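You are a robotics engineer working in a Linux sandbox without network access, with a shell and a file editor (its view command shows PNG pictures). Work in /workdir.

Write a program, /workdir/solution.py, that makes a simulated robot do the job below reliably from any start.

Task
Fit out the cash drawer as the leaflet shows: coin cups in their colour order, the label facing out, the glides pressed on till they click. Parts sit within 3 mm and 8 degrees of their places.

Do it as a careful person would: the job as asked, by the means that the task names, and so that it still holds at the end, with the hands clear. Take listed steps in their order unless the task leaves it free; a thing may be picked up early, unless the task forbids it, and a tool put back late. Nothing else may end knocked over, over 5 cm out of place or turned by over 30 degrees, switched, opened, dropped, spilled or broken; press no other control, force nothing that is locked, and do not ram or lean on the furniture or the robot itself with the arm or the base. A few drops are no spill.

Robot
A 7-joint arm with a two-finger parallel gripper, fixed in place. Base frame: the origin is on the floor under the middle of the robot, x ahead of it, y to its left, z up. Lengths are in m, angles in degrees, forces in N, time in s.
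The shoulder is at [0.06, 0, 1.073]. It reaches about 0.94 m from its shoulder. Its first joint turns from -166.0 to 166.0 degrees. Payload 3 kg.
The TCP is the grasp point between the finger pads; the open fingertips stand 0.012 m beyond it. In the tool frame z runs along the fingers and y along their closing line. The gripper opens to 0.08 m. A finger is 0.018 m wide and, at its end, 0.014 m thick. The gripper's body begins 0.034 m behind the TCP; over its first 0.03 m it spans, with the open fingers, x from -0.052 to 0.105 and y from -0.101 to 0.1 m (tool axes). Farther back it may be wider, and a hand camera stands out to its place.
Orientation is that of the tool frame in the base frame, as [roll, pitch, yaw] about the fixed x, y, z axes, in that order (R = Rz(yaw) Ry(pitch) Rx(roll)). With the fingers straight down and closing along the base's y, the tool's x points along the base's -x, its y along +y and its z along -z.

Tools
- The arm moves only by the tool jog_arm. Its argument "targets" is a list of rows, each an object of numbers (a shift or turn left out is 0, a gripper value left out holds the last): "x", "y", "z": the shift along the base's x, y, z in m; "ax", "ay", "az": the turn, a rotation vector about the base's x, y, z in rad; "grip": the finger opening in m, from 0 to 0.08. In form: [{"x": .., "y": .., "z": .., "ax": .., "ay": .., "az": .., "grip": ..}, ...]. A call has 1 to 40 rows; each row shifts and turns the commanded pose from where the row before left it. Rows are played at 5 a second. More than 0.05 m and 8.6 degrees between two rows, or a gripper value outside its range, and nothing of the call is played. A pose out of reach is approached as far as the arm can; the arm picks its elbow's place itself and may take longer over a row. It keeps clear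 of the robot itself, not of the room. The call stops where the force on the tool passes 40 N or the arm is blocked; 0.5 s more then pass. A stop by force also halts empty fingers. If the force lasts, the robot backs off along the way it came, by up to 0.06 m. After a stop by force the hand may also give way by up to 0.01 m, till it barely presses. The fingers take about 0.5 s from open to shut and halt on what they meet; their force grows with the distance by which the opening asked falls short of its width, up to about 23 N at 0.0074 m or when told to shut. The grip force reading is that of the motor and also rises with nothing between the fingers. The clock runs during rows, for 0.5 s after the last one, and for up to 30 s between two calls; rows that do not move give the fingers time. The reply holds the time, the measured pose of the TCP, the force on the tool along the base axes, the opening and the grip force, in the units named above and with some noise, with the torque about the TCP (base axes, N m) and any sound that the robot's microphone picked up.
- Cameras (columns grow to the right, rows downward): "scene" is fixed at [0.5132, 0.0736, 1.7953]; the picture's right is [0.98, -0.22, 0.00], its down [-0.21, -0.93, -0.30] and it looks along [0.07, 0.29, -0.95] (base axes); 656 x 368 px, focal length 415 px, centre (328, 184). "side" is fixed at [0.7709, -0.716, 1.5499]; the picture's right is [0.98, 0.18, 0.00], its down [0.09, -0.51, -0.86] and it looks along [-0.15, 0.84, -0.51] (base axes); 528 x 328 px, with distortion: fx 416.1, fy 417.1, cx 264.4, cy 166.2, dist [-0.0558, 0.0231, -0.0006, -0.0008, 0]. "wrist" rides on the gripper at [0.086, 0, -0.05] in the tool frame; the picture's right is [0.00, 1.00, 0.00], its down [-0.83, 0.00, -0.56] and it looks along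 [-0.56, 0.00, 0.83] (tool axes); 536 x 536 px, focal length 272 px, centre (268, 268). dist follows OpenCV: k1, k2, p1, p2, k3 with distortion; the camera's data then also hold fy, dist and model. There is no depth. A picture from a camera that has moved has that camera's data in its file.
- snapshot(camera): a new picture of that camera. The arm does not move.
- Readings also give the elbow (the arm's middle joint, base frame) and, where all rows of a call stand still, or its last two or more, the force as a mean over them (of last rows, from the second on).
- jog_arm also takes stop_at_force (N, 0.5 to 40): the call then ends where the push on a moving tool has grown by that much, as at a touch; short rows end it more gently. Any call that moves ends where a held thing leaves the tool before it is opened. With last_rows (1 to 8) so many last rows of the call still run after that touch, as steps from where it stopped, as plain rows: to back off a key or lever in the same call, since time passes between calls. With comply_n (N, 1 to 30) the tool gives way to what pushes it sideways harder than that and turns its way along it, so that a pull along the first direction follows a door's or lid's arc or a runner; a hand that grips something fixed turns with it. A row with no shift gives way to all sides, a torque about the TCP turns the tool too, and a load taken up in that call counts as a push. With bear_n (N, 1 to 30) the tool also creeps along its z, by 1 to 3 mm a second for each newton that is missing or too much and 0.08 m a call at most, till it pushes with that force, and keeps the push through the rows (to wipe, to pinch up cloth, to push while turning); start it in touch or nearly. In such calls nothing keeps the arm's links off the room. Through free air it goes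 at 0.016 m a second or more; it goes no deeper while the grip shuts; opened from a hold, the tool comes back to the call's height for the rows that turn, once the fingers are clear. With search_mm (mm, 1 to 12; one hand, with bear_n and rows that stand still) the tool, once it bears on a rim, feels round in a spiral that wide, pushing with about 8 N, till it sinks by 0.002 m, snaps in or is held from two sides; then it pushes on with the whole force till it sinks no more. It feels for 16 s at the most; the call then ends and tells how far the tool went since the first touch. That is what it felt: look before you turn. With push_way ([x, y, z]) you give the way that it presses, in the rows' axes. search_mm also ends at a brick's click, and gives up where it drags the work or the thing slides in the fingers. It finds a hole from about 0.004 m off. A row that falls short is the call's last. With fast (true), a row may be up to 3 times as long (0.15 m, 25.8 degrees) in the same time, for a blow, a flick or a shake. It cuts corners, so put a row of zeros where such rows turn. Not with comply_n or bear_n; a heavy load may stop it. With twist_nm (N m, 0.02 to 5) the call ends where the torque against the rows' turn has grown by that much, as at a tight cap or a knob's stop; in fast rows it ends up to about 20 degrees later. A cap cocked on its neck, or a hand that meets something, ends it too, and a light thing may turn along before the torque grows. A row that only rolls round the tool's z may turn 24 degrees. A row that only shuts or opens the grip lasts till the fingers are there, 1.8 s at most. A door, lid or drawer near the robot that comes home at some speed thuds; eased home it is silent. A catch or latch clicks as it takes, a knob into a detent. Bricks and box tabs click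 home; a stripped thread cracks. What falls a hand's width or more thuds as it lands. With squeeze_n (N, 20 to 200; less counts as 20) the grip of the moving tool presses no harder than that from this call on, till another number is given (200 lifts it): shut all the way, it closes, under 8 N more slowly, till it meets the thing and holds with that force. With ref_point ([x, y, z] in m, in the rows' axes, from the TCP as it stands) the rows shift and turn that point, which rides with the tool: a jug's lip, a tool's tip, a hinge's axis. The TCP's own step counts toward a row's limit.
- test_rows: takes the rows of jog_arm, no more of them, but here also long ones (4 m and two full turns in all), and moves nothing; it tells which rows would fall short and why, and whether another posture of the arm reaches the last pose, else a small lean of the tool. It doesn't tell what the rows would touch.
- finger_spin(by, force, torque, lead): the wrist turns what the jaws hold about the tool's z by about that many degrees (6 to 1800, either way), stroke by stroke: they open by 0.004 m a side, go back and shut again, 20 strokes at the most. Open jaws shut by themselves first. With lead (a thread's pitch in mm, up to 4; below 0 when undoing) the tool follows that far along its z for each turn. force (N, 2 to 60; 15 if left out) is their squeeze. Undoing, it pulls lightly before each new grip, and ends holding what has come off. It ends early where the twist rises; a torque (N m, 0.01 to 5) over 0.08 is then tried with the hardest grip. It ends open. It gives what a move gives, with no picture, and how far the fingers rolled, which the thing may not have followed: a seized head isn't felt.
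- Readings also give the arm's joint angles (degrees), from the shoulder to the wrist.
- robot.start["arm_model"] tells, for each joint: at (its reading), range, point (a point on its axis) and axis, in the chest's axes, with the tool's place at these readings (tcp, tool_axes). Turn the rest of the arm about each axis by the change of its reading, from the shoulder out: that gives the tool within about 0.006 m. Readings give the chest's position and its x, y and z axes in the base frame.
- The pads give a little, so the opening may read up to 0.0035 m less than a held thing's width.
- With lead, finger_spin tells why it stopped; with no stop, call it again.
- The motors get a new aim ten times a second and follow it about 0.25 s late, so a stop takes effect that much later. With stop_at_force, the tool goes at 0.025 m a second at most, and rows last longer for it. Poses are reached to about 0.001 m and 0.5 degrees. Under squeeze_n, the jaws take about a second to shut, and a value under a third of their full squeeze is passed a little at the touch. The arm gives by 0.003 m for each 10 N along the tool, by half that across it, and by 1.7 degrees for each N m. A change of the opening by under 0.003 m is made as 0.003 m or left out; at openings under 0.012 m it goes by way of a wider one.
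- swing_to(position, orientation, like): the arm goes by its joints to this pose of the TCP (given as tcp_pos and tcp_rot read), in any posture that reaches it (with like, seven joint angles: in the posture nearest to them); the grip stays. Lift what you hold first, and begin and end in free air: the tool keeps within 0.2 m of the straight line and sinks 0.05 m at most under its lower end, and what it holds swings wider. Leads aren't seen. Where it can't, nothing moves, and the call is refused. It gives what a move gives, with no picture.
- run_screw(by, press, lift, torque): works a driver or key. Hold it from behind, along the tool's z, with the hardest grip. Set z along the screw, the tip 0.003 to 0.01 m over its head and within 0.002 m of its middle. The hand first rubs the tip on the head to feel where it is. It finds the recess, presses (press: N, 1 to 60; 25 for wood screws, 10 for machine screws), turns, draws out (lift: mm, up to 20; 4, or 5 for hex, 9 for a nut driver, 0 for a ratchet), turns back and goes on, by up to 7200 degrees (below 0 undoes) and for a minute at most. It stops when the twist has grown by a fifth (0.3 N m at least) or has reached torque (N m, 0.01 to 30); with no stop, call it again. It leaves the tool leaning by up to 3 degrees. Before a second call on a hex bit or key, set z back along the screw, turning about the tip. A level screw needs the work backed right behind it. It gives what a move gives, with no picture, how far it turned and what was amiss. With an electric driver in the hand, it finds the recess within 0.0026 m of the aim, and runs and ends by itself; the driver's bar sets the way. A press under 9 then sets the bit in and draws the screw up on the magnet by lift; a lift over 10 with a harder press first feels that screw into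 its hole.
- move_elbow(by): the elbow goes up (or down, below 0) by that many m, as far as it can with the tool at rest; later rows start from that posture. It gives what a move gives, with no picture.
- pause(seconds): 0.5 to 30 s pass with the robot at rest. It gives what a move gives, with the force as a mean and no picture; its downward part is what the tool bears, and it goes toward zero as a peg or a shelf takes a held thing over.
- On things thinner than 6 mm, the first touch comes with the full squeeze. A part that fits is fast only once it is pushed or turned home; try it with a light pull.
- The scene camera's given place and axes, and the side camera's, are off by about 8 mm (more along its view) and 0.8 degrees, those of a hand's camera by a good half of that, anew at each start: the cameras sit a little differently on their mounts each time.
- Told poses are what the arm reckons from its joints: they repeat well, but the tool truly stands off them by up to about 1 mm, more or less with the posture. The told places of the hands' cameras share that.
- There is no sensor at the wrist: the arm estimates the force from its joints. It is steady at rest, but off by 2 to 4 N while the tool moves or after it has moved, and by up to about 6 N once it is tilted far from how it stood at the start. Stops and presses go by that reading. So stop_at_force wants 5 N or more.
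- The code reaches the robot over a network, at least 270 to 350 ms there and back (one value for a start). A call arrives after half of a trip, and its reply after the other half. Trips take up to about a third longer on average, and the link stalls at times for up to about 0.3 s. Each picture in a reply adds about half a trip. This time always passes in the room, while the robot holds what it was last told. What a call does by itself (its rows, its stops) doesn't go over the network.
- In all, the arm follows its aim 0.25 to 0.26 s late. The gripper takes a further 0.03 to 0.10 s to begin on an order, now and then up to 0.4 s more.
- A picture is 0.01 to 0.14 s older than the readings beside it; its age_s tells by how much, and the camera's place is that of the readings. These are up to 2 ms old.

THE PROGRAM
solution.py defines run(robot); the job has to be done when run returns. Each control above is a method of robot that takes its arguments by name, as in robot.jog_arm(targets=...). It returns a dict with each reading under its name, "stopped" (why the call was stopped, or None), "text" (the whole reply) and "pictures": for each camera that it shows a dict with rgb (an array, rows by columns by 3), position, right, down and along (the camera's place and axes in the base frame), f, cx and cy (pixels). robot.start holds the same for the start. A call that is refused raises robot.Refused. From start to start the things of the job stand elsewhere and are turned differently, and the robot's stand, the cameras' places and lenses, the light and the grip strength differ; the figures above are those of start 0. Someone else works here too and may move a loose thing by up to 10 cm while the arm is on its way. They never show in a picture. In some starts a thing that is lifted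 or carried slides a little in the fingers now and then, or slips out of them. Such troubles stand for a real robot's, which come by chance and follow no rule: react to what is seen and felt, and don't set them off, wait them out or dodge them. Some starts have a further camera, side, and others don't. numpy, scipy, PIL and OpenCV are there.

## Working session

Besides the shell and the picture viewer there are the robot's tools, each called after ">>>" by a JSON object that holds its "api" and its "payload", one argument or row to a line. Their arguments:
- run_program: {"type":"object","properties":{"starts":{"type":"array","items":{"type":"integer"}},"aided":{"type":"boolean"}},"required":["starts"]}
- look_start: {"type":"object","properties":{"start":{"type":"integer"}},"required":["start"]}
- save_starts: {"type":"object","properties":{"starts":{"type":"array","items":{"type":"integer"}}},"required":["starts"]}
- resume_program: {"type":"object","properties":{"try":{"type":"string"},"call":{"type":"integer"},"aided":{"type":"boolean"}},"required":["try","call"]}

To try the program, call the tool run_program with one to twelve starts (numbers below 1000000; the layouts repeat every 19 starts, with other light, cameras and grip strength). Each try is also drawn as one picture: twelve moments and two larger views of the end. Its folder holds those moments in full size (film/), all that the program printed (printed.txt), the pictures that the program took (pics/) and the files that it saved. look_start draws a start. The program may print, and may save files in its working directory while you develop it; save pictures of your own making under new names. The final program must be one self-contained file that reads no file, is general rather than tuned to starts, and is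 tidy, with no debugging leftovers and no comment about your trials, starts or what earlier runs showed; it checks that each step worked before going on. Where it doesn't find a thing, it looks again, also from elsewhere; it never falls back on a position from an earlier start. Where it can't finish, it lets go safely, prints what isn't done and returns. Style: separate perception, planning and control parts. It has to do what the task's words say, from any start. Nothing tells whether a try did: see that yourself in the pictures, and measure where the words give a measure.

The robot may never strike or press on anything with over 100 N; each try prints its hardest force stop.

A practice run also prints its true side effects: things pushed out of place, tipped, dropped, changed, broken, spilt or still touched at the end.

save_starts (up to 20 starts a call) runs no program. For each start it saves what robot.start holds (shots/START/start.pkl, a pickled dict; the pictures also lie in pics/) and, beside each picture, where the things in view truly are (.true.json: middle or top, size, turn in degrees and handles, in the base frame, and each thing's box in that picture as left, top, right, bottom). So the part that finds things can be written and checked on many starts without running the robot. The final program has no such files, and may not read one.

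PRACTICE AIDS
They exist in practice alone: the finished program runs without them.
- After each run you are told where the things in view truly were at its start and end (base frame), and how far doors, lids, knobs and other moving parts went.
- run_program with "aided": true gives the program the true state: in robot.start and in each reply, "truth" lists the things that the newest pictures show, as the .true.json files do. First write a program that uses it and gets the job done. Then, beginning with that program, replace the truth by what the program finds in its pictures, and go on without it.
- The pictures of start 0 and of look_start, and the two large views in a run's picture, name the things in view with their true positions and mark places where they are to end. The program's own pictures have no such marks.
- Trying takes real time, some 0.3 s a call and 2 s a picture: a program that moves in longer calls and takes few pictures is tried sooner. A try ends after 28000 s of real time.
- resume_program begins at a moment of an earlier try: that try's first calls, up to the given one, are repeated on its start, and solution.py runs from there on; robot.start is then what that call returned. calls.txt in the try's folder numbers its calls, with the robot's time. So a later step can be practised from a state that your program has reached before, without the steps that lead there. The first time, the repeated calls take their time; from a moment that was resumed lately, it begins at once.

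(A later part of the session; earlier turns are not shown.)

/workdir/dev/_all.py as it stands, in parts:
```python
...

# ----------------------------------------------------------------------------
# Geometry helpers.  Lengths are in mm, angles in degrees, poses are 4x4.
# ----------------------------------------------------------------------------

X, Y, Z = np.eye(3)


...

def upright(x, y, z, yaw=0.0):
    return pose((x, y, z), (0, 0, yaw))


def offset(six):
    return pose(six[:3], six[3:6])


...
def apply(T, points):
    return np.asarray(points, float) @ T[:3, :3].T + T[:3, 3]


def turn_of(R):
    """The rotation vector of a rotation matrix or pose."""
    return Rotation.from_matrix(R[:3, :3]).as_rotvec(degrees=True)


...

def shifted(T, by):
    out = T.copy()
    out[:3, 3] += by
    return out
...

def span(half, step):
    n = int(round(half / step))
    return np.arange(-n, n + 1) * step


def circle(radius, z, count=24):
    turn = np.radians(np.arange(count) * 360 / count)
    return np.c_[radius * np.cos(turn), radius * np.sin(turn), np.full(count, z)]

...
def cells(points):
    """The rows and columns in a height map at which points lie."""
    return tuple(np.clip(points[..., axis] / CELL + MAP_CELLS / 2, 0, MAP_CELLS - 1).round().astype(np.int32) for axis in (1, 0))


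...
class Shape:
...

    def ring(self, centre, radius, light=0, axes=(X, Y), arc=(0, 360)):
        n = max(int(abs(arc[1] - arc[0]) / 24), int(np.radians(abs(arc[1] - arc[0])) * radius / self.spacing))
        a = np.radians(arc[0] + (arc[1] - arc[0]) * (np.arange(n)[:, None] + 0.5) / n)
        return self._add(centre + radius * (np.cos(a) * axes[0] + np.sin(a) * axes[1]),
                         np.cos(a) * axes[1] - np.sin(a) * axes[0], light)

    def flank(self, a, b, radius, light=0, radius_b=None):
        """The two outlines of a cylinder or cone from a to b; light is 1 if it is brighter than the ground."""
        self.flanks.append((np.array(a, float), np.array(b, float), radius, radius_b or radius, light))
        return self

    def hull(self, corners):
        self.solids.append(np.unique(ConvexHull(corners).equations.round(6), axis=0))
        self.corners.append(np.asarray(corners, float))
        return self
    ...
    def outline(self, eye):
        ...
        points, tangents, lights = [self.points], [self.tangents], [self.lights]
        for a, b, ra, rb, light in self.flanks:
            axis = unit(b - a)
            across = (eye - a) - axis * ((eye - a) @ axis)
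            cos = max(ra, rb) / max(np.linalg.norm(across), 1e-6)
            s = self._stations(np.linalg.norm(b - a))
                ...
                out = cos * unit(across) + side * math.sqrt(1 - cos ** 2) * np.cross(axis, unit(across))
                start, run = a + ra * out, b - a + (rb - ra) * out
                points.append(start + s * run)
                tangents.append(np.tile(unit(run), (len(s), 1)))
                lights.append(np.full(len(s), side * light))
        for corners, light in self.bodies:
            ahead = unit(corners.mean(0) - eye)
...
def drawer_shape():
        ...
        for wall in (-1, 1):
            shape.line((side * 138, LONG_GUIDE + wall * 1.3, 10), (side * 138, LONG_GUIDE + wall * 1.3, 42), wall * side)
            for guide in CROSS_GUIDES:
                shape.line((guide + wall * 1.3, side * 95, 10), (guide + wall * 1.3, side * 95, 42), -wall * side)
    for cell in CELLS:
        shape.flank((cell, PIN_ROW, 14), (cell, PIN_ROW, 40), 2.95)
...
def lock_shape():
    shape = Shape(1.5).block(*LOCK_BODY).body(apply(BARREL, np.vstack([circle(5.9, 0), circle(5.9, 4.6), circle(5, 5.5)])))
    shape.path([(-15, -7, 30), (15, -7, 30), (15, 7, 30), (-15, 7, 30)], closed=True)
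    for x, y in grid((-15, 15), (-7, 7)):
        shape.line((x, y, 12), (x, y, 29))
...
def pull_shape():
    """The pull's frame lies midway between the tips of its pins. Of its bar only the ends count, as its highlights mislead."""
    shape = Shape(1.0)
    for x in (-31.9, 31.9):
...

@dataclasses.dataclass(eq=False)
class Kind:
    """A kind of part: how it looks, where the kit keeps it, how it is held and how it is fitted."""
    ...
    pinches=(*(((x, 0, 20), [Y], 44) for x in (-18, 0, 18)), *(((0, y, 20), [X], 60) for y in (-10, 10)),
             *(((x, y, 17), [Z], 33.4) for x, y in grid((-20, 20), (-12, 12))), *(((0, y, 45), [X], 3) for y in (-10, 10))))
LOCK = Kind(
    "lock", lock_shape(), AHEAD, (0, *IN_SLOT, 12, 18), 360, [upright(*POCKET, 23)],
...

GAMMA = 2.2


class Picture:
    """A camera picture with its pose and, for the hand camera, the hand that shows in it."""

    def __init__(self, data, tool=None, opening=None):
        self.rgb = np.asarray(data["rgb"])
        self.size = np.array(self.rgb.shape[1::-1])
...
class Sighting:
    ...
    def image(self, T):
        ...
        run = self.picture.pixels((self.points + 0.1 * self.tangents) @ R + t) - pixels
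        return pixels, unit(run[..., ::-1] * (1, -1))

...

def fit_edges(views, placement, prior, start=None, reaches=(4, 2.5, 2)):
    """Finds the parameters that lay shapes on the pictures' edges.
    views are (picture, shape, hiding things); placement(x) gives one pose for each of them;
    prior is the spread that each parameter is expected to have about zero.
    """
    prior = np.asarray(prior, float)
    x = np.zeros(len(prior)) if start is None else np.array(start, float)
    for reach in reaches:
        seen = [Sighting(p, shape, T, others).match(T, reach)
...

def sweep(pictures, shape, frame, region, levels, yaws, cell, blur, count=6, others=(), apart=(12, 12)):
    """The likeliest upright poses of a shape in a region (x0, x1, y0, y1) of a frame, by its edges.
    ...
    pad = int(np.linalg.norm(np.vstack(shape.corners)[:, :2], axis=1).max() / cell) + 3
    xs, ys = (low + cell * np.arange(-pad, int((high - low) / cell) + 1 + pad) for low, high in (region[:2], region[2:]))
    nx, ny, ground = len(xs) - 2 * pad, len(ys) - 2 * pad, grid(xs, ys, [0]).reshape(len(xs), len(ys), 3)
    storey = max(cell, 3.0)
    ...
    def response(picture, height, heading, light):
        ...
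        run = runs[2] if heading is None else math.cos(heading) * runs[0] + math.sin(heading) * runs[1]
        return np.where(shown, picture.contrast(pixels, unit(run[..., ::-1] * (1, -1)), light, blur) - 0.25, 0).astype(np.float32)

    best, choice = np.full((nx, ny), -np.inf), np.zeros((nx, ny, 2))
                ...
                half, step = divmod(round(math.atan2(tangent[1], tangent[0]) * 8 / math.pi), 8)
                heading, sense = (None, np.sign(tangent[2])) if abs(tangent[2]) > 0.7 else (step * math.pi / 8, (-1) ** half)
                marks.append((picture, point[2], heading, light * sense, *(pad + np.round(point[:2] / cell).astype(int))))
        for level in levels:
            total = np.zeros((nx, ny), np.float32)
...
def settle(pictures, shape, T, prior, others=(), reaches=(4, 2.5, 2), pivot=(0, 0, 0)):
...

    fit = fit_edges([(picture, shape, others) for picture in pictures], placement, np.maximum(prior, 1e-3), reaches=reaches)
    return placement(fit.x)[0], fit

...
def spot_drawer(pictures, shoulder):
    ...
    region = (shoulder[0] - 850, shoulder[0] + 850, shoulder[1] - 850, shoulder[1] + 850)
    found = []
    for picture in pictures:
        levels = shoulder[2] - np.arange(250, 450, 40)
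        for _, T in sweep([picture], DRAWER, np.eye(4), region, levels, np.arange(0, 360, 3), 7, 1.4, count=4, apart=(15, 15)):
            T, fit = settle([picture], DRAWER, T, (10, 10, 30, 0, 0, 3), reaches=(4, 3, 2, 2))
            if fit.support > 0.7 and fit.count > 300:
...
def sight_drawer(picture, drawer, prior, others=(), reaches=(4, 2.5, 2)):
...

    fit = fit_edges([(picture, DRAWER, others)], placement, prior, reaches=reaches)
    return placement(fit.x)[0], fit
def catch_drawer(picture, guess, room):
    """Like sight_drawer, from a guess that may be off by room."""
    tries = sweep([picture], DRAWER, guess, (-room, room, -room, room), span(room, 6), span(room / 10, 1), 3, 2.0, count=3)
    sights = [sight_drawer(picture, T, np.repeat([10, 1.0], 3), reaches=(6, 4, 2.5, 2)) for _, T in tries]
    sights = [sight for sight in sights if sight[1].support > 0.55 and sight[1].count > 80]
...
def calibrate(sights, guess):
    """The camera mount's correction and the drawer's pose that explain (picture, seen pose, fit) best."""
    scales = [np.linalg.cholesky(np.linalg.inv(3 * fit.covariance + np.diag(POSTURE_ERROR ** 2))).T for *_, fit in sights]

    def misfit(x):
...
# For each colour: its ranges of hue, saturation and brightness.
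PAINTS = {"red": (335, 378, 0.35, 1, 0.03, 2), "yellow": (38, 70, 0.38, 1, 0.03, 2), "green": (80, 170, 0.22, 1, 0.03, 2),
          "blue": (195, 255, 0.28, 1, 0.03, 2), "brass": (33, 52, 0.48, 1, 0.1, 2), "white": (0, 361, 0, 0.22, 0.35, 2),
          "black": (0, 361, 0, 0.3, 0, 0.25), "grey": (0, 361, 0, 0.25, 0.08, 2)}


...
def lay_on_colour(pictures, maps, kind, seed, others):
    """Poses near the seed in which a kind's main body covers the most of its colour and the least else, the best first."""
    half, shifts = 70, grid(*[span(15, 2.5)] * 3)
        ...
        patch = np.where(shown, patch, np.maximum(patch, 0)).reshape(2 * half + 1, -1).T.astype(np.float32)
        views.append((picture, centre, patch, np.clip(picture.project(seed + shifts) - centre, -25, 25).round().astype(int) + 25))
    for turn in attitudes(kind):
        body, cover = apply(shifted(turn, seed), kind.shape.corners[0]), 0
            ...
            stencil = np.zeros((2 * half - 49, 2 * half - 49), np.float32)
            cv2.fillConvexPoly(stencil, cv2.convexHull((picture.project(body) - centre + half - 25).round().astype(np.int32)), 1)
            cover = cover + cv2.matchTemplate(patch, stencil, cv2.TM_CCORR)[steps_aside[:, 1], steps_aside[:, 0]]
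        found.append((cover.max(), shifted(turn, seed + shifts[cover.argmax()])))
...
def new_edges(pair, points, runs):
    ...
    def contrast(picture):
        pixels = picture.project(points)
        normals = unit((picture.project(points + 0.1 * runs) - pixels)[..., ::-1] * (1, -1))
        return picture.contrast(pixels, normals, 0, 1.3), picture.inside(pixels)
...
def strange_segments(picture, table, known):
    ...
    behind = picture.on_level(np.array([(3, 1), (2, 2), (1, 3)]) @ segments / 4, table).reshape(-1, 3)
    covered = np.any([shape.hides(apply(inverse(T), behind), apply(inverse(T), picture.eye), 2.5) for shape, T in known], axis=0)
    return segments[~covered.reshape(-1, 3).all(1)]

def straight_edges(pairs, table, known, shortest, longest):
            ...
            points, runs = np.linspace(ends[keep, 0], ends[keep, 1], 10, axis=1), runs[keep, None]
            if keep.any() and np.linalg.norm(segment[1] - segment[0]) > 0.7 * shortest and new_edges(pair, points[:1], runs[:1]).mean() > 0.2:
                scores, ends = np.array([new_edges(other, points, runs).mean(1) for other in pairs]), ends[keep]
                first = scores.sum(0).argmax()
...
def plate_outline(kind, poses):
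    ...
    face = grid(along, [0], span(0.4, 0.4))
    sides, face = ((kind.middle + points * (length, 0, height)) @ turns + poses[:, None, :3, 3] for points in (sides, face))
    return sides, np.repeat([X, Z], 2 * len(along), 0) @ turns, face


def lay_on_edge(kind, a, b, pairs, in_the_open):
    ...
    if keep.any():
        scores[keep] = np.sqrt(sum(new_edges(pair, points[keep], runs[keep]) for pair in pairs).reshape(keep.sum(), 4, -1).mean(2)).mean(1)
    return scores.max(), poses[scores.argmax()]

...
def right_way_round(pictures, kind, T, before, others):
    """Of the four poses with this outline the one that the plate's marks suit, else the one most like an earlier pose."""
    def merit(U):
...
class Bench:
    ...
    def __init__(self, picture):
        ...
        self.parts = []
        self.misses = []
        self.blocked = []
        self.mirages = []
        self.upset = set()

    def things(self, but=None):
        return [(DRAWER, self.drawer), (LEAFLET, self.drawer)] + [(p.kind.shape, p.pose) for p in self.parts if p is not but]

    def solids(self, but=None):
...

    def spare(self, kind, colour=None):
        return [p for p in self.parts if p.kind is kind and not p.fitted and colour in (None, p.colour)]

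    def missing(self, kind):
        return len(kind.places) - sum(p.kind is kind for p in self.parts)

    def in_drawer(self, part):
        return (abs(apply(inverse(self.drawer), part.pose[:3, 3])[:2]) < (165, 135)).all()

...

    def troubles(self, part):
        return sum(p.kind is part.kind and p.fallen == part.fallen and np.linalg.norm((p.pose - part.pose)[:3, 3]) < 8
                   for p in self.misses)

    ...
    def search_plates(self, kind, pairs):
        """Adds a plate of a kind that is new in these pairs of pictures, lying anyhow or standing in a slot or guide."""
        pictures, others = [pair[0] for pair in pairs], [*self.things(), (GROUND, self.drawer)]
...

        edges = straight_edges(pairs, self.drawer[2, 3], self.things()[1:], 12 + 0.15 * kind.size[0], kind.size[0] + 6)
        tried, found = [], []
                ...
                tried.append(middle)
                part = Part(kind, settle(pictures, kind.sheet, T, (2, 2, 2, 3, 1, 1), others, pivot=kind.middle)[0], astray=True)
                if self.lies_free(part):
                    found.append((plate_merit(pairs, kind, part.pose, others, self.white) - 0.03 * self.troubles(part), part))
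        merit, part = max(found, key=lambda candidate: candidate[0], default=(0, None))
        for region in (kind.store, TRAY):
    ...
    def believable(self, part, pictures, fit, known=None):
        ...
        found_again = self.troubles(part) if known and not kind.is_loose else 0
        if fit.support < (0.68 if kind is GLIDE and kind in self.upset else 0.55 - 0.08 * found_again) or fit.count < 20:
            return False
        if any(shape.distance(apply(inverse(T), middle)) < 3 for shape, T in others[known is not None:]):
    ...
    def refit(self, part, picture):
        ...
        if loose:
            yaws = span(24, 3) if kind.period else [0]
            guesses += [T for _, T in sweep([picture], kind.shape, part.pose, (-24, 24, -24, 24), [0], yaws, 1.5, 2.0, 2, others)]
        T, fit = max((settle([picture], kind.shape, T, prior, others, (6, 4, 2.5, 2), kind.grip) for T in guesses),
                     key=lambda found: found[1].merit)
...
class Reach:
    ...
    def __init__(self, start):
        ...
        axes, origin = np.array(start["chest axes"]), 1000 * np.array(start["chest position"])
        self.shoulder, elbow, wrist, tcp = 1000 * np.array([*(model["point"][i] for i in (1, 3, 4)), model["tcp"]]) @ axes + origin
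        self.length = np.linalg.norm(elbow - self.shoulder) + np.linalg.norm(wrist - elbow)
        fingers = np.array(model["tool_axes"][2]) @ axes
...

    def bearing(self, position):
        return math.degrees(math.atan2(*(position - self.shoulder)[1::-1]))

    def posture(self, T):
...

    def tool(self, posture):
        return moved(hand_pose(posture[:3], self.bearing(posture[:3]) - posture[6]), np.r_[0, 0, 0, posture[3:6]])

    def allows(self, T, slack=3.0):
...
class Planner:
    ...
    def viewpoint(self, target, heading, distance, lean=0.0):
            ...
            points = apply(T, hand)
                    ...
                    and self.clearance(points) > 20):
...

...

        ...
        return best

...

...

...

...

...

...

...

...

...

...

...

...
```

View /workdir/view/a.png

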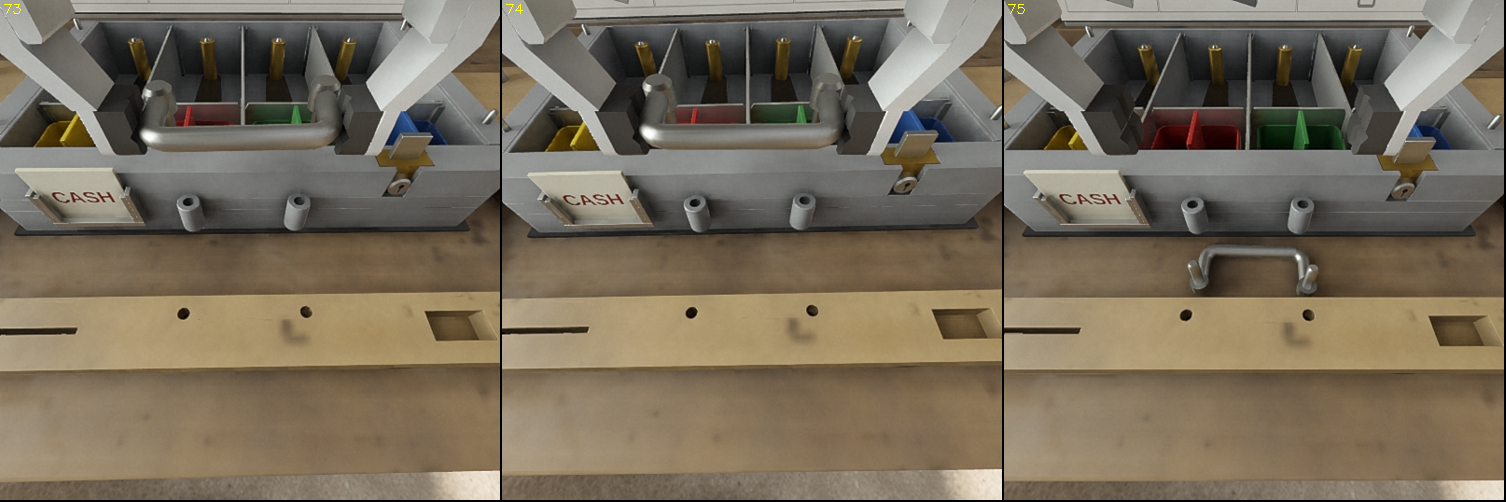

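```bash
cd /workdir; cp -r src dev/src_040; cd dev; cat > e1.py <<'E'
from ed import *
import re,glob
# ---- geometry
sub('10_geometry','''    return tuple(np.clip(points[..., axis] / CELL + MAP_CELLS / 2, 0, MAP_CELLS - 1).round().astype(np.int32) for axis in (1, 0))
''','''    index = np.clip(points[..., :2] / CELL + MAP_CELLS / 2, 0, MAP_CELLS - 1).round().astype(np.int32)
    return index[..., 1], index[..., 0]
''')
sub('10_geometry','''    def ring(self, centre, radius, light=0, axes=(X, Y), arc=(0, 360)):
        n = max(int(abs(arc[1] - arc[0]) / 24), int(np.radians(abs(arc[1] - arc[0])) * radius / self.spacing))
        a = np.radians(arc[0] + (arc[1] - arc[0]) * (np.arange(n)[:, None] + 0.5) / n)
        return self._add(centre + radius * (np.cos(a) * axes[0] + np.sin(a) * axes[1]),
                         np.cos(a) * axes[1] - np.sin(a) * axes[0], light)

    def flank(self, a, b, radius, light=0, radius_b=None):
        """The two outlines of a cylinder or cone from a to b; light is 1 if it is brighter than the ground."""
        self.flanks.append((np.array(a, float), np.array(b, float), radius, radius_b or radius, light))
        return self
''','''    def ring(self, centre, radius, light=0):
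        """A level circle, anticlockwise."""
        n = max(15, int(2 * math.pi * radius / self.spacing))
        a = np.radians(360 * (np.arange(n)[:, None] + 0.5) / n)
        return self._add(centre + radius * (np.cos(a) * X + np.sin(a) * Y), np.cos(a) * Y - np.sin(a) * X, light)

    def flank(self, a, b, radius):
        """The two outlines of a cylinder from a to b."""
        self.flanks.append((np.array(a, float), np.array(b, float), radius))
        return self
''')
sub('10_geometry','''        for a, b, ra, rb, light in self.flanks:''','''        for a, b, radius in self.flanks:''')
sub('10_geometry','''cos = max(ra, rb) / max(''','''cos = radius / max(''')
sub('10_geometry','''                start, run = a + ra * out, b - a + (rb - ra) * out
                points.append(start + s * run)
                tangents.append(np.tile(unit(run), (len(s), 1)))
                lights.append(np.full(len(s), side * light))
''','''                points.append(a + radius * out + s * (b - a))
                tangents.append(np.tile(axis, (len(s), 1)))
                lights.append(np.zeros(len(s)))
''')
sub('10_geometry','''    def hull(self, corners):
''','''    def hull(self, corners):
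        """A convex solid with no edges of its own."""
''')
sub('10_geometry','''def upright(x, y, z, yaw=0.0):
''','''def upright(x, y, z, yaw=0.0):
    """A pose that is turned about the vertical alone."""
''')
sub('10_geometry','''def offset(six):
''','''def offset(six):
    """A pose from six numbers: a shift and a rotation vector."""
''')
sub('10_geometry','''def span(half, step):
''','''def span(half, step):
    """Even steps from -half to half."""
''')
sub('10_geometry','''def circle(radius, z, count=24):
''','''def circle(radius, z, count=24):
    """Points on a level circle at the height z."""
''')
sub('10_geometry','''def shifted(T, by):
''','''def shifted(T, by):
    """The pose shifted along the base's axes."""
''')
sub('10_geometry','''    return np.asarray(points, float) @ T[:3, :3].T + T[:3, 3]
''','''    return np.asarray(points, float) @ T[:3, :3].T + T[:3, 3]


def seen_from(T, points):
    """The points in the frame that has this pose."""
    return apply(inverse(T), points)
''')
# ---- shapes
sub('20_shapes','''            shape.line((side * 138, LONG_GUIDE + wall * 1.3, 10), (side * 138, LONG_GUIDE + wall * 1.3, 42), wall * side)
''','''            shape.line(*grid([side * 138], [LONG_GUIDE + wall * 1.3], (10, 42)), wall * side)
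''')
sub('20_shapes','''                shape.line((guide + wall * 1.3, side * 95, 10), (guide + wall * 1.3, side * 95, 42), -wall * side)
''','''                shape.line(*grid([guide + wall * 1.3], [side * 95], (10, 42)), -wall * side)
''')
sub('20_shapes','''    shape = Shape(1.5).block(*LOCK_BODY).body(apply(BARREL, np.vstack([circle(5.9, 0), circle(5.9, 4.6), circle(5, 5.5)])))
''','''    shape = Shape(1.5).block(*LOCK_BODY)
    shape.body(apply(BARREL, np.vstack([circle(5.9, 0), circle(5.9, 4.6), circle(5, 5.5)])))
''')
sub('20_shapes','''    """The pull's frame lies midway between the tips of its pins. Of its bar only the ends count, as its highlights mislead."""
''','''    """The pull's frame lies midway between the tips of its pins. Of its shiny bar only the ends are outlined."""
''')
sub('25_kinds','''@dataclasses.dataclass(eq=False)
class Kind:''','''# ----------------------------------------------------------------------------
# The kinds of parts, in the order of the leaflet's steps
# ----------------------------------------------------------------------------

@dataclasses.dataclass(eq=False)
class Kind:''')
sub('25_kinds','''grid((-20, 20), (-12, 12))), *(((0, y, 45)''','''grid((-20, 20), (-12, 12))),
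             *(((0, y, 45)''')
# ---- search
sub('35_search','''def sweep(pictures, shape, frame''','''# ----------------------------------------------------------------------------
# Perception: searching pictures for a shape
# ----------------------------------------------------------------------------

def sweep(pictures, shape, frame''')
sub('35_search','''/ cell) + 1 + pad) for low, high in (region[:2], region[2:]))''','''/ cell) + 1 + pad)
              for low, high in (region[:2], region[2:]))''')
sub('35_search','''        return np.where(shown, picture.contrast(pixels, unit(run[..., ::-1] * (1, -1)), light, blur) - 0.25, 0).astype(np.float32)
''','''        contrast = picture.contrast(pixels, normal_of(run), light, blur)
        return np.where(shown, contrast - 0.25, 0).astype(np.float32)
''')
sub('35_search','''                heading, sense = (None, np.sign(tangent[2])) if abs(tangent[2]) > 0.7 else (step * math.pi / 8, (-1) ** half)
                marks.append((picture, point[2], heading, light * sense, *(pad + np.round(point[:2] / cell).astype(int))))
''','''                steep = abs(tangent[2]) > 0.7
                heading, sense = (None, np.sign(tangent[2])) if steep else (step * math.pi / 8, (-1) ** half)
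                i, j = pad + np.round(point[:2] / cell).astype(int)
                marks.append((picture, point[2], heading, light * sense, i, j))
''')
sub('35_search','''    fit = fit_edges([(picture, shape, others) for picture in pictures], placement, np.maximum(prior, 1e-3), reaches=reaches)
''','''    views = [(picture, shape, others) for picture in pictures]
    fit = fit_edges(views, placement, np.maximum(prior, 1e-3), reaches)
''')
sub('30_pictures','''def fit_edges(views, placement, prior, start=None, reaches=(4, 2.5, 2)):''','''def fit_edges(views, placement, prior, reaches):''')
sub('30_pictures','''    prior is the spread that each parameter is expected to have about zero.
''','''    prior is the spread that each parameter is expected to have about zero; reaches tell, round
    by round, within how many pixels of the outlines edges are looked for.
''')
sub('30_pictures','''    x = np.zeros(len(prior)) if start is None else np.array(start, float)
''','''    x = np.zeros(len(prior))
''')
sub('30_pictures','''GAMMA = 2.2

''','''GAMMA = 2.2


def normal_of(runs):
    """The unit normals of directions in a picture."""
    return unit(runs[..., ::-1] * (1, -1))

''')
sub('30_pictures','''        return pixels, unit(run[..., ::-1] * (1, -1))''','''        return pixels, normal_of(run)''')
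sub('48_plates','''unit((picture.project(points + 0.1 * runs) - pixels)[..., ::-1] * (1, -1))''','''normal_of(picture.project(points + 0.1 * runs) - pixels)''')
# ---- drawer
sub('40_drawer','''    found = []
    for picture in pictures:
        levels = shoulder[2] - np.arange(250, 450, 40)
        for _, T in sweep([picture], DRAWER, np.eye(4), region, levels, np.arange(0, 360, 3), 7, 1.4, count=4, apart=(15, 15)):
''','''    levels, yaws, found = shoulder[2] - np.arange(250, 450, 40), np.arange(0, 360, 3), []
    for picture in pictures:
        for _, T in sweep([picture], DRAWER, np.eye(4), region, levels, yaws, 7, 1.4, count=4, apart=(15, 15)):
''')
sub('40_drawer','''placement, prior, reaches=reaches)''','''placement, prior, reaches)''')
sub('40_drawer','''    tries = sweep([picture], DRAWER, guess, (-room, room, -room, room), span(room, 6), span(room / 10, 1), 3, 2.0, count=3)
''','''    region = (-room, room, -room, room)
    tries = sweep([picture], DRAWER, guess, region, span(room, 6), span(room / 10, 1), 3, 2.0, count=3)
''')
sub('40_drawer','''    scales = [np.linalg.cholesky(np.linalg.inv(3 * fit.covariance + np.diag(POSTURE_ERROR ** 2))).T for *_, fit in sights]
''','''    covariances = [3 * fit.covariance + np.diag(POSTURE_ERROR ** 2) for *_, fit in sights]
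    scales = [np.linalg.cholesky(np.linalg.inv(covariance)).T for covariance in covariances]
''')
sub('45_colours','''PAINTS = {"red": (335, 378, 0.35, 1, 0.03, 2), "yellow": (38, 70, 0.38, 1, 0.03, 2), "green": (80, 170, 0.22, 1, 0.03, 2),
          "blue": (195, 255, 0.28, 1, 0.03, 2), "brass": (33, 52, 0.48, 1, 0.1, 2), "white": (0, 361, 0, 0.22, 0.35, 2),
''','''PAINTS = {"red": (335, 378, 0.35, 1, 0.03, 2), "yellow": (38, 70, 0.38, 1, 0.03, 2),
          "green": (80, 170, 0.22, 1, 0.03, 2), "blue": (195, 255, 0.28, 1, 0.03, 2),
          "brass": (33, 52, 0.48, 1, 0.1, 2), "white": (0, 361, 0, 0.22, 0.35, 2),
''')
# ---- fallen
sub('47_fallen','''    """Poses near the seed in which a kind's main body covers the most of its colour and the least else, the best first."""''','''    """Poses near the seed, ranked by how well a kind's main body covers its colour and nothing else."""''')
sub('47_fallen','''        views.append((picture, centre, patch, np.clip(picture.project(seed + shifts) - centre, -25, 25).round().astype(int) + 25))
''','''        steps_aside = np.clip(picture.project(seed + shifts) - centre, -25, 25).round().astype(int) + 25
        views.append((picture, centre, patch, steps_aside))
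''')
sub('47_fallen','''            cv2.fillConvexPoly(stencil, cv2.convexHull((picture.project(body) - centre + half - 25).round().astype(np.int32)), 1)
''','''            corners = (picture.project(body) - centre + half - 25).round().astype(np.int32)
            cv2.fillConvexPoly(stencil, cv2.convexHull(corners), 1)
''')
sub('48_plates','''    covered = np.any([shape.hides(apply(inverse(T), behind), apply(inverse(T), picture.eye), 2.5) for shape, T in known], axis=0)
''','''    covered = np.any([shape.hides(seen_from(T, behind), seen_from(T, picture.eye), 2.5) for shape, T in known], axis=0)
''')
sub('48_plates','''            if keep.any() and np.linalg.norm(segment[1] - segment[0]) > 0.7 * shortest and new_edges(pair, points[:1], runs[:1]).mean() > 0.2:
''','''            long_enough = keep.any() and np.linalg.norm(segment[1] - segment[0]) > 0.7 * shortest
            if long_enough and new_edges(pair, points[:1], runs[:1]).mean() > 0.2:
''')
sub('48_plates','''    sides, face = ((kind.middle + points * (length, 0, height)) @ turns + poses[:, None, :3, 3] for points in (sides, face))
''','''    sides, face = ((kind.middle + points * (length, 0, height)) @ turns + poses[:, None, :3, 3]
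                   for points in (sides, face))
''')
sub('48_plates','''        scores[keep] = np.sqrt(sum(new_edges(pair, points[keep], runs[keep]) for pair in pairs).reshape(keep.sum(), 4, -1).mean(2)).mean(1)
''','''        edges = sum(new_edges(pair, points[keep], runs[keep]) for pair in pairs)
        scores[keep] = np.sqrt(edges.reshape(keep.sum(), 4, -1).mean(2)).mean(1)
''')
sub('48_plates','''    """Of the four poses with this outline the one that the plate's marks suit, else the one most like an earlier pose."""''','''    """Of the four poses with this outline the one that the plate's marks suit, else the one nearest to before."""''')
# ---- bench
sub('50_bench','''        self.misses = []
        self.blocked = []
        self.mirages = []
        self.upset = set()

    def things(self, but=None):
        return [(DRAWER, self.drawer), (LEAFLET, self.drawer)] + [(p.kind.shape, p.pose) for p in self.parts if p is not but]
''','''        self.misses = []      # parts that were given up where they seemed to be
        self.blocked = []     # tool poses at which a grip failed
        self.mirages = []     # patches of colour that were no part
        self.upset = set()    # kinds of which a part may have fallen

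    @property
    def table(self):
        """The height of the table top."""
        return self.drawer[2, 3]

    def local(self, points):
        """The points in the drawer's frame."""
        return seen_from(self.drawer, points)

    def things(self, but=None):
        """(shape, pose) of the drawer, the leaflet and the parts, in that order."""
        parts = [(part.kind.shape, part.pose) for part in self.parts if part is not but]
        return [(DRAWER, self.drawer), (LEAFLET, self.drawer), *parts]
''')
sub('50_bench','''        """Adds a plate of a kind that is new in these pairs of pictures, lying anyhow or standing in a slot or guide."""''','''        """Adds a plate that is new in these pairs of pictures, lying anyhow or standing in a slot or guide."""''')
sub('50_bench','''                part = Part(kind, settle(pictures, kind.sheet, T, (2, 2, 2, 3, 1, 1), others, pivot=kind.middle)[0], astray=True)
                if self.lies_free(part):
                    found.append((plate_merit(pairs, kind, part.pose, others, self.white) - 0.03 * self.troubles(part), part))
''','''                T, _ = settle(pictures, kind.sheet, T, (2, 2, 2, 3, 1, 1), others, pivot=kind.middle)
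                part = Part(kind, T, astray=True)
                if self.lies_free(part):
                    found.append((plate_merit(pairs, kind, T, others, self.white) - 0.03 * self.troubles(part), part))
''')
sub('50_bench','''        if fit.support < (0.68 if kind is GLIDE and kind in self.upset else 0.55 - 0.08 * found_again) or fit.count < 20:
''','''        needed = 0.68 if kind is GLIDE and kind in self.upset else 0.55 - 0.08 * found_again
        if fit.support < needed or fit.count < 20:
''')
sub('50_bench','''            yaws = span(24, 3) if kind.period else [0]
            guesses += [T for _, T in sweep([picture], kind.shape, part.pose, (-24, 24, -24, 24), [0], yaws, 1.5, 2.0, 2, others)]
''','''            near, yaws = (-24, 24, -24, 24), span(24, 3) if kind.period else [0]
            guesses += [T for _, T in sweep([picture], kind.shape, part.pose, near, [0], yaws, 1.5, 2.0, 2, others)]
''')
sub('50_bench','''    def troubles(self, part):
''','''    def troubles(self, part):
        """How often a part like this has been given up at this place."""
''')
sub('50_bench','''    def missing(self, kind):
''','''    def missing(self, kind):
        """How many parts of a kind are not accounted for."""
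''')
sub('50_bench','''    def spare(self, kind, colour=None):
''','''    def spare(self, kind, colour=None):
        """The known parts of a kind that are not fitted yet."""
''')
# ---- planning
sub('60_planning','''        self.shoulder, elbow, wrist, tcp = 1000 * np.array([*(model["point"][i] for i in (1, 3, 4)), model["tcp"]]) @ axes + origin
''','''        points = [*(model["point"][i] for i in (1, 3, 4)), model["tcp"]]
        self.shoulder, elbow, wrist, tcp = 1000 * np.array(points) @ axes + origin
''')
sub('60_planning','''abs(T[:3, 1] @ B[:3, 1]) > 0.87 for B in self.bench.blocked)''','''abs(T[:3, 1] @ B[:3, 1]) > 0.87
                         for B in self.bench.blocked)''')
sub('60_planning','''        for price, *way in sorted((0.4 * abs(lean) + higher, lean, higher) for lean in span(48, 4) for higher in {0, kind.leeway}):
''','''        ways = [(0.4 * abs(lean) + higher, lean, higher) for lean in span(48, 4) for higher in {0, kind.leeway}]
        for price, *way in sorted(ways):
''')
sub('60_planning','''                        best, least = (grip_pose(kind, heading, *way), goal if goal is None else goal @ upright(0, 0, 0, turn)), total
''','''                        turned = None if goal is None else goal @ upright(0, 0, 0, turn)
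                        best, least = (grip_pose(kind, heading, *way), turned), total
''')
sub('60_planning','''        spots = [spot for spot in apply(self.bench.drawer, np.vstack(spots)) if self.clearance(spot[None] + Z, part) > 24]
        return sorted(spots, key''','''        spots = apply(self.bench.drawer, np.vstack(spots))
        free = [spot for spot in spots if self.clearance(spot[None] + Z, part) > 24]
        return sorted(free, key''')
sub('60_planning','''        """(cost, tool pose in the part's frame, width) for the ways in which a fallen part can be gripped from above."""''','''        """(cost, tool pose in the part's frame, width) for each way to grip a fallen part from above."""''')
sub('60_planning','''            slopes = {round(math.degrees(math.atan2(-x, y)) / 3) * 3: abs(z)
                      for x, y, z in sorted(np.array(axes) @ back[:3, :3], key=lambda axis: -abs(axis[2])) if abs(z) < 0.3}
''','''            axes = sorted(np.array(axes) @ back[:3, :3], key=lambda axis: -abs(axis[2]))
            slopes = {round(math.degrees(math.atan2(-x, y)) / 3) * 3: abs(z) for x, y, z in axes if abs(z) < 0.3}
''')
sub('60_planning','''        """A grip on a fallen part, its width, and a tool pose in which the part stands on a free spot as upright as can be."""''','''        """A grip on a fallen part, its width, and a tool pose that stands it on a free spot as upright as can be."""''')
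sub('60_planning','''        """The cost of a tool pose at a fallen plate; infinite if the hand would touch it too soon, or what it lies on."""
        apart, shut = apply(T, hand_points(opening)), apply(T, hand_points(width))
        if (TABLE.distance(apply(inverse(self.bench.drawer), np.vstack([apart, shut]))) < 0 or self.off_ground(apart) < 0
                or self.off_ground(shut) < 0 or part.kind.shape.distance(apply(inverse(part.pose), apart)) < 1.5):
''','''        """The cost of a tool pose at a fallen plate; infinite if the open hand would touch it or what it lies on."""
        apart = apply(T, hand_points(opening))
        both = np.vstack([apart, apply(T, hand_points(width))])
        if (TABLE.distance(self.bench.local(both)) < 0 or self.off_ground(both) < 0
                or part.kind.shape.distance(seen_from(part.pose, apart)) < 1.5):
''')
sub('60_planning','''        for x, overlap, heading, lean in itertools.product(span(0.36, 0.09) * length, (28, 20, 15, 13, 11), (0, 180), (0, -15, 15)):
''','''        choices = itertools.product(span(0.36, 0.09) * length, (28, 20, 15, 13, 11), (0, 180), (0, -15, 15))
        for x, overlap, heading, lean in choices:
''')
sub('60_planning','''        """(cost, tool pose in the part's frame, width) for the ways in which a lying plate can be taken by its edges."""''','''        """(cost, tool pose in the part's frame, width) for each way to take a lying plate by its edges."""''')
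sub('60_planning','''        """A grip on a lying plate's edges, its width, and a tool pose in which the plate's top juts over the table's edge."""''','''        """A grip on a lying plate's edges, its width, and a tool pose that lays its top over the table's edge."""''')
sub('60_planning','''        flat = pose(turn=(0, 0, yaw_of(start))) @ pose(turn=(math.copysign(90, start[2, 1]), 0, 0)) @ pose(-part.kind.middle)
''','''        roll = math.copysign(90, start[2, 1])
        flat = upright(0, 0, 0, yaw_of(start)) @ pose(turn=(roll, 0, 0)) @ pose(-part.kind.middle)
''')
sub('60_planning','''        ways = [way for way in np.vstack([circle(length, 0, 16) for length in (10, 20, 35)]) @ self.bench.drawer[:3, :3].T
                if all(''','''        ways = np.vstack([circle(length, 0, 16) for length in (10, 20, 35)]) @ self.bench.drawer[:3, :3].T
        ways = [way for way in ways
                if all(''')
sub('60_planning','''        def raised(T):
            points = apply(inverse(self.bench.drawer) @ T, body)
            return shifted(T, max(0.0, (heights[cells(points)] - points[:, 2]).max()) * Z)
''','''        def raised(T):
            points = self.bench.local(apply(T, body))
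            return shifted(T, max(0.0, (heights[cells(points)] - points[:, 2]).max()) * Z)

        def passable(T):
            return self.reach.slack(T) > 0 and LEAFLET.distance(self.bench.local(apply(T, body))) > 4
''')
sub('60_planning','''            across = [raised(start)] + [raised(T) for a, b in zip(corners, corners[1:]) for T in self.sweep(a, b, length)]
            if all(self.reach.slack(T) > 0 and LEAFLET.distance(apply(inverse(self.bench.drawer) @ T, body)) > 4 for T in across):
                break
        poses = [start] + across + [goal]
        return [T for a, b in zip(poses, poses[1:]) if np.abs(change(a, b)).max() > 0.3 for T in steps(a, b, length + 2, 8)]

    def sweep(self, a, b, length):
''','''            across = [raised(start)]
            across += [raised(T) for a, b in itertools.pairwise(corners) for T in self.glide_path(a, b, length)]
            if all(map(passable, across)):
                break
        legs = [(a, b) for a, b in itertools.pairwise([start, *across, goal]) if np.abs(change(a, b)).max() > 0.3]
        return [T for a, b in legs for T in steps(a, b, length + 2, 8)]

    def glide_path(self, a, b, length):
        """Tool poses on the straight way from one posture to another."""
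'''.replace('glide_path','between'))
sub('80_job','self.planner.sweep(','self.planner.between(')
sub('60_planning','''    def off_ground(self, points):
''','''    def off_ground(self, points):
        """The distance from points to the boards, the rack and the drawer's floor."""
''')
sub('60_planning','''    def bearing(self, position):
''','''    def bearing(self, position):
        """The direction of a position from the shoulder, seen from above."""
''')
sub('60_planning','''    def tool(self, posture):
''','''    def tool(self, posture):
        """The tool's pose in a posture."""
''')
# ---- arm
sub('70_arm','''        self.clicks += "heard:" in reply["text"] and any(sound in reply["text"].split("heard:")[1] for sound in ("snap", "click"))
''','''        heard = reply["text"].partition("heard:")[2]
        self.clicks += "snap" in heard or "click" in heard
''')
sub('70_arm','''        ways = [change(a, b) for a, b in zip([self.tool] + poses, poses)]
        return [dict(zip(("x", "y", "z", "ax", "ay", "az"), map(float, np.r_[way[:3] / 1000, np.radians(way[3:])]))) for way in ways]
''','''        ways = [change(a, b) for a, b in itertools.pairwise([self.tool, *poses])]
        rows = [np.r_[way[:3] / 1000, np.radians(way[3:])].tolist() for way in ways]
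        return [dict(zip(("x", "y", "z", "ax", "ay", "az"), row)) for row in rows]
''')
sub('70_arm','''        return "fall short" not in self.robot.test_rows(targets=self._rows(poses[::-1 - len(poses) // 41][::-1]))["text"]
''','''        """Whether the arm would get through the poses; it tries 40 of them at most, and the last in any case."""
        sample = poses[::-1][::1 + len(poses) // 41][::-1]
        return "fall short" not in self.robot.test_rows(targets=self._rows(sample))["text"]
''')
sub('70_arm','''    def move(self, goal, length, **options):
''','''    def move(self, goal, length, **options):
        """Goes straight to a pose in rows of this length; tells whether it got there."""
''')
sub('70_arm','''        self.force = np.array(reply.get("mean force", reply["force"]))
''','')
# ---- hand
sub('75_hand','''            if not self.arm.steer(stage, np.clip((self.arm.tool - stage)[:3, 3] @ way_out(goal) / 4, 1.0, 5.0), stop_at_force=TOUCH):
''','''            way = (self.arm.tool - stage)[:3, 3] @ way_out(goal)
            if not self.arm.steer(stage, np.clip(way / 4, 1.0, 5.0), stop_at_force=TOUCH):
''')
sub('75_hand','''        A divider's slide in the fingers can't be seen; it shows in that it ends twice at one height far below the mouth.
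''','''        The long divider's slide in the fingers can't be seen: it is in when it ends twice at one low height.
''')
sub('75_hand','''            self.travel(self.bench.drawer @ shifted(place, (max(RIM, mouth) + 18 - place[2, 3]) * Z) @ inverse(self.held))
''','''            self.travel(above @ inverse(self.held))
''')
sub('75_hand','''        for gap, sidesteps in OFFERS:
''','''        for gap, sidesteps in OFFERS:
            above = self.bench.drawer @ shifted(place, (max(RIM, mouth) + 18 - place[2, 3]) * Z)
''')
sub('75_hand','''            if self.arm.could_follow(self.planner.route(self.arm.tool, hover, hand_points(80), None) + steps(hover, tool, 30)):
''','''            way = self.planner.route(self.arm.tool, hover, hand_points(80), None) + steps(hover, tool, 30)
            if self.arm.could_follow(way):
''')
sub('75_hand','''    def travel(self, goal):
''','''    def travel(self, goal):
        """Takes the tool, and what it holds, over everything to a pose."""
''')
sub('75_hand','''    def sink(self, by):
''','''    def sink(self, by):
        """Goes down slowly; False at a touch."""
''')
sub('75_hand','''    def grasps(self):
''','''    def grasps(self):
        """Whether the fingers stand as far apart as the part is wide."""
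''')
sub('75_hand','''    def take(self, part, grip, width):
''','''    def take(self, part, grip, width):
        """Comes down on a part, grips it and lifts it a little."""
''')
sub('75_hand','''    def release(self, at):
''','''    def release(self, at):
        """Lets go of the held part, which then has this pose, and rises."""
''')
sub('75_hand','''    def look(self, *view):
''','''    def look(self, *view):
        """A picture of a point of the drawer's frame, from a heading and a distance and with a lean."""
''')
# ---- job
sub('80_job','''        """Brings what is known of the parts round a place up to date; fallen ones of the kind are looked at from near."""''','''        """Updates what is known of the parts round a place; fallen ones of the kind are looked at from near."""''')
sub('80_job','''            with contextlib.suppress(Setback):
                if not bench.missing(kind) or bench.identify(kind, self.views(apply(inverse(bench.drawer), point), 190, 3), paint, point):
                    break
''','''            if not bench.missing(kind):
                break
            with contextlib.suppress(Setback):
                if bench.identify(kind, self.views(bench.local(point), 190, 3), paint, point):
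                    break
''')
sub('80_job','''        """Takes a part so that it can be put in the place, by way of a stopover if need be; gives the place as turned."""''','''        """Takes a part so that it can go into the place, with a stopover if need be; gives the place as turned."""''')
sub('80_job','''    except (Setback, robot.Refused) as trouble:
        print(f"Stopped: {trouble}.")
        with contextlib.suppress(robot.Refused):
''','''    except (Setback, robot.Refused, ValueError, cv2.error) as trouble:
        print(f"Stopped: {trouble}.")
        with contextlib.suppress(Setback, robot.Refused):
''')
sub('80_job','''    def give_up(self):
''','''    def give_up(self):
        """Lets go safely and comes clear."""
''')
sub('80_job','''    def undone(self):
''','''    def undone(self):
        """The parts that are not fitted, in words."""
''')
sub('80_job','''class Job:
''','''class Job:
    """Surveys the bench, then fits the parts one by one."""

''')
# ---- helpers everywhere
for f in sorted(glob.glob('/workdir/src/[0-9]*.py')):
    s=open(f).read(); keep=[]
    for k in ('''    return apply(inverse(T), points)\n''','''        return self.drawer[2, 3]\n''','''        return seen_from(self.drawer, points)\n'''):
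        s=s.replace(k,f'@@{len(keep)}@@'); keep.append(k)
    s=re.sub(r'apply\(inverse\((self\.bench|bench)\.drawer\), ',r'\1.local(',s)
    if '50_' in f: s=s.replace('apply(inverse(self.drawer), ','self.local(').replace('self.drawer[2, 3]','self.table')
    s=s.replace('bench.drawer[2, 3]','bench.table')
    s=re.sub(r'apply\(inverse\(([\w.]+)\), ',r'seen_from(\1, ',s)
    for i,k in enumerate(keep): s=s.replace(f'@@{i}@@',k)
    open(f,'w').write(s)
E
python e1.py; cd ..; awk 'length>120{print FILENAME":"FNR":"$0}' src/*.py; python dev/unused.py; grep -n "\.force\b" src/*.py dev/hooks.py dev/more.py; (python dev/replay.py 040_start100 040_start97 & python dev/replay.py 040_start99 040_start101; wait)
```

```text
040_start99 DIFFERS call 206: jog_arm 96 for jog_arm 90
040_start101 DIFFERS call 146: jog_arm 162 for jog_arm 168
The drawer is fitted out.
040_start100 SAME 692 1.1449174941446927e-16 153
040_start97 DIFFERS call 225: jog_arm 90 for jog_arm 96
```

```bash
cd /workdir; sed -i 's/            points = self.bench.local(apply(T, body))/            points = apply(inverse(self.bench.drawer) @ T, body)/' src/60_planning.py; (python dev/replay.py 040_start97 040_start98 & python dev/replay.py 040_start99 040_start101; wait)
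```

```text
The drawer is fitted out.
040_start97 SAME 492 0 85
The drawer is fitted out.
040_start99 SAME 534 0 99
The drawer is fitted out.
040_start98 SAME 473 0 85
The drawer is fitted out.
040_start101 SAME 561 0 123
```

```bash
cd /workdir; dev/build.sh
```

```text
2545 lines
```

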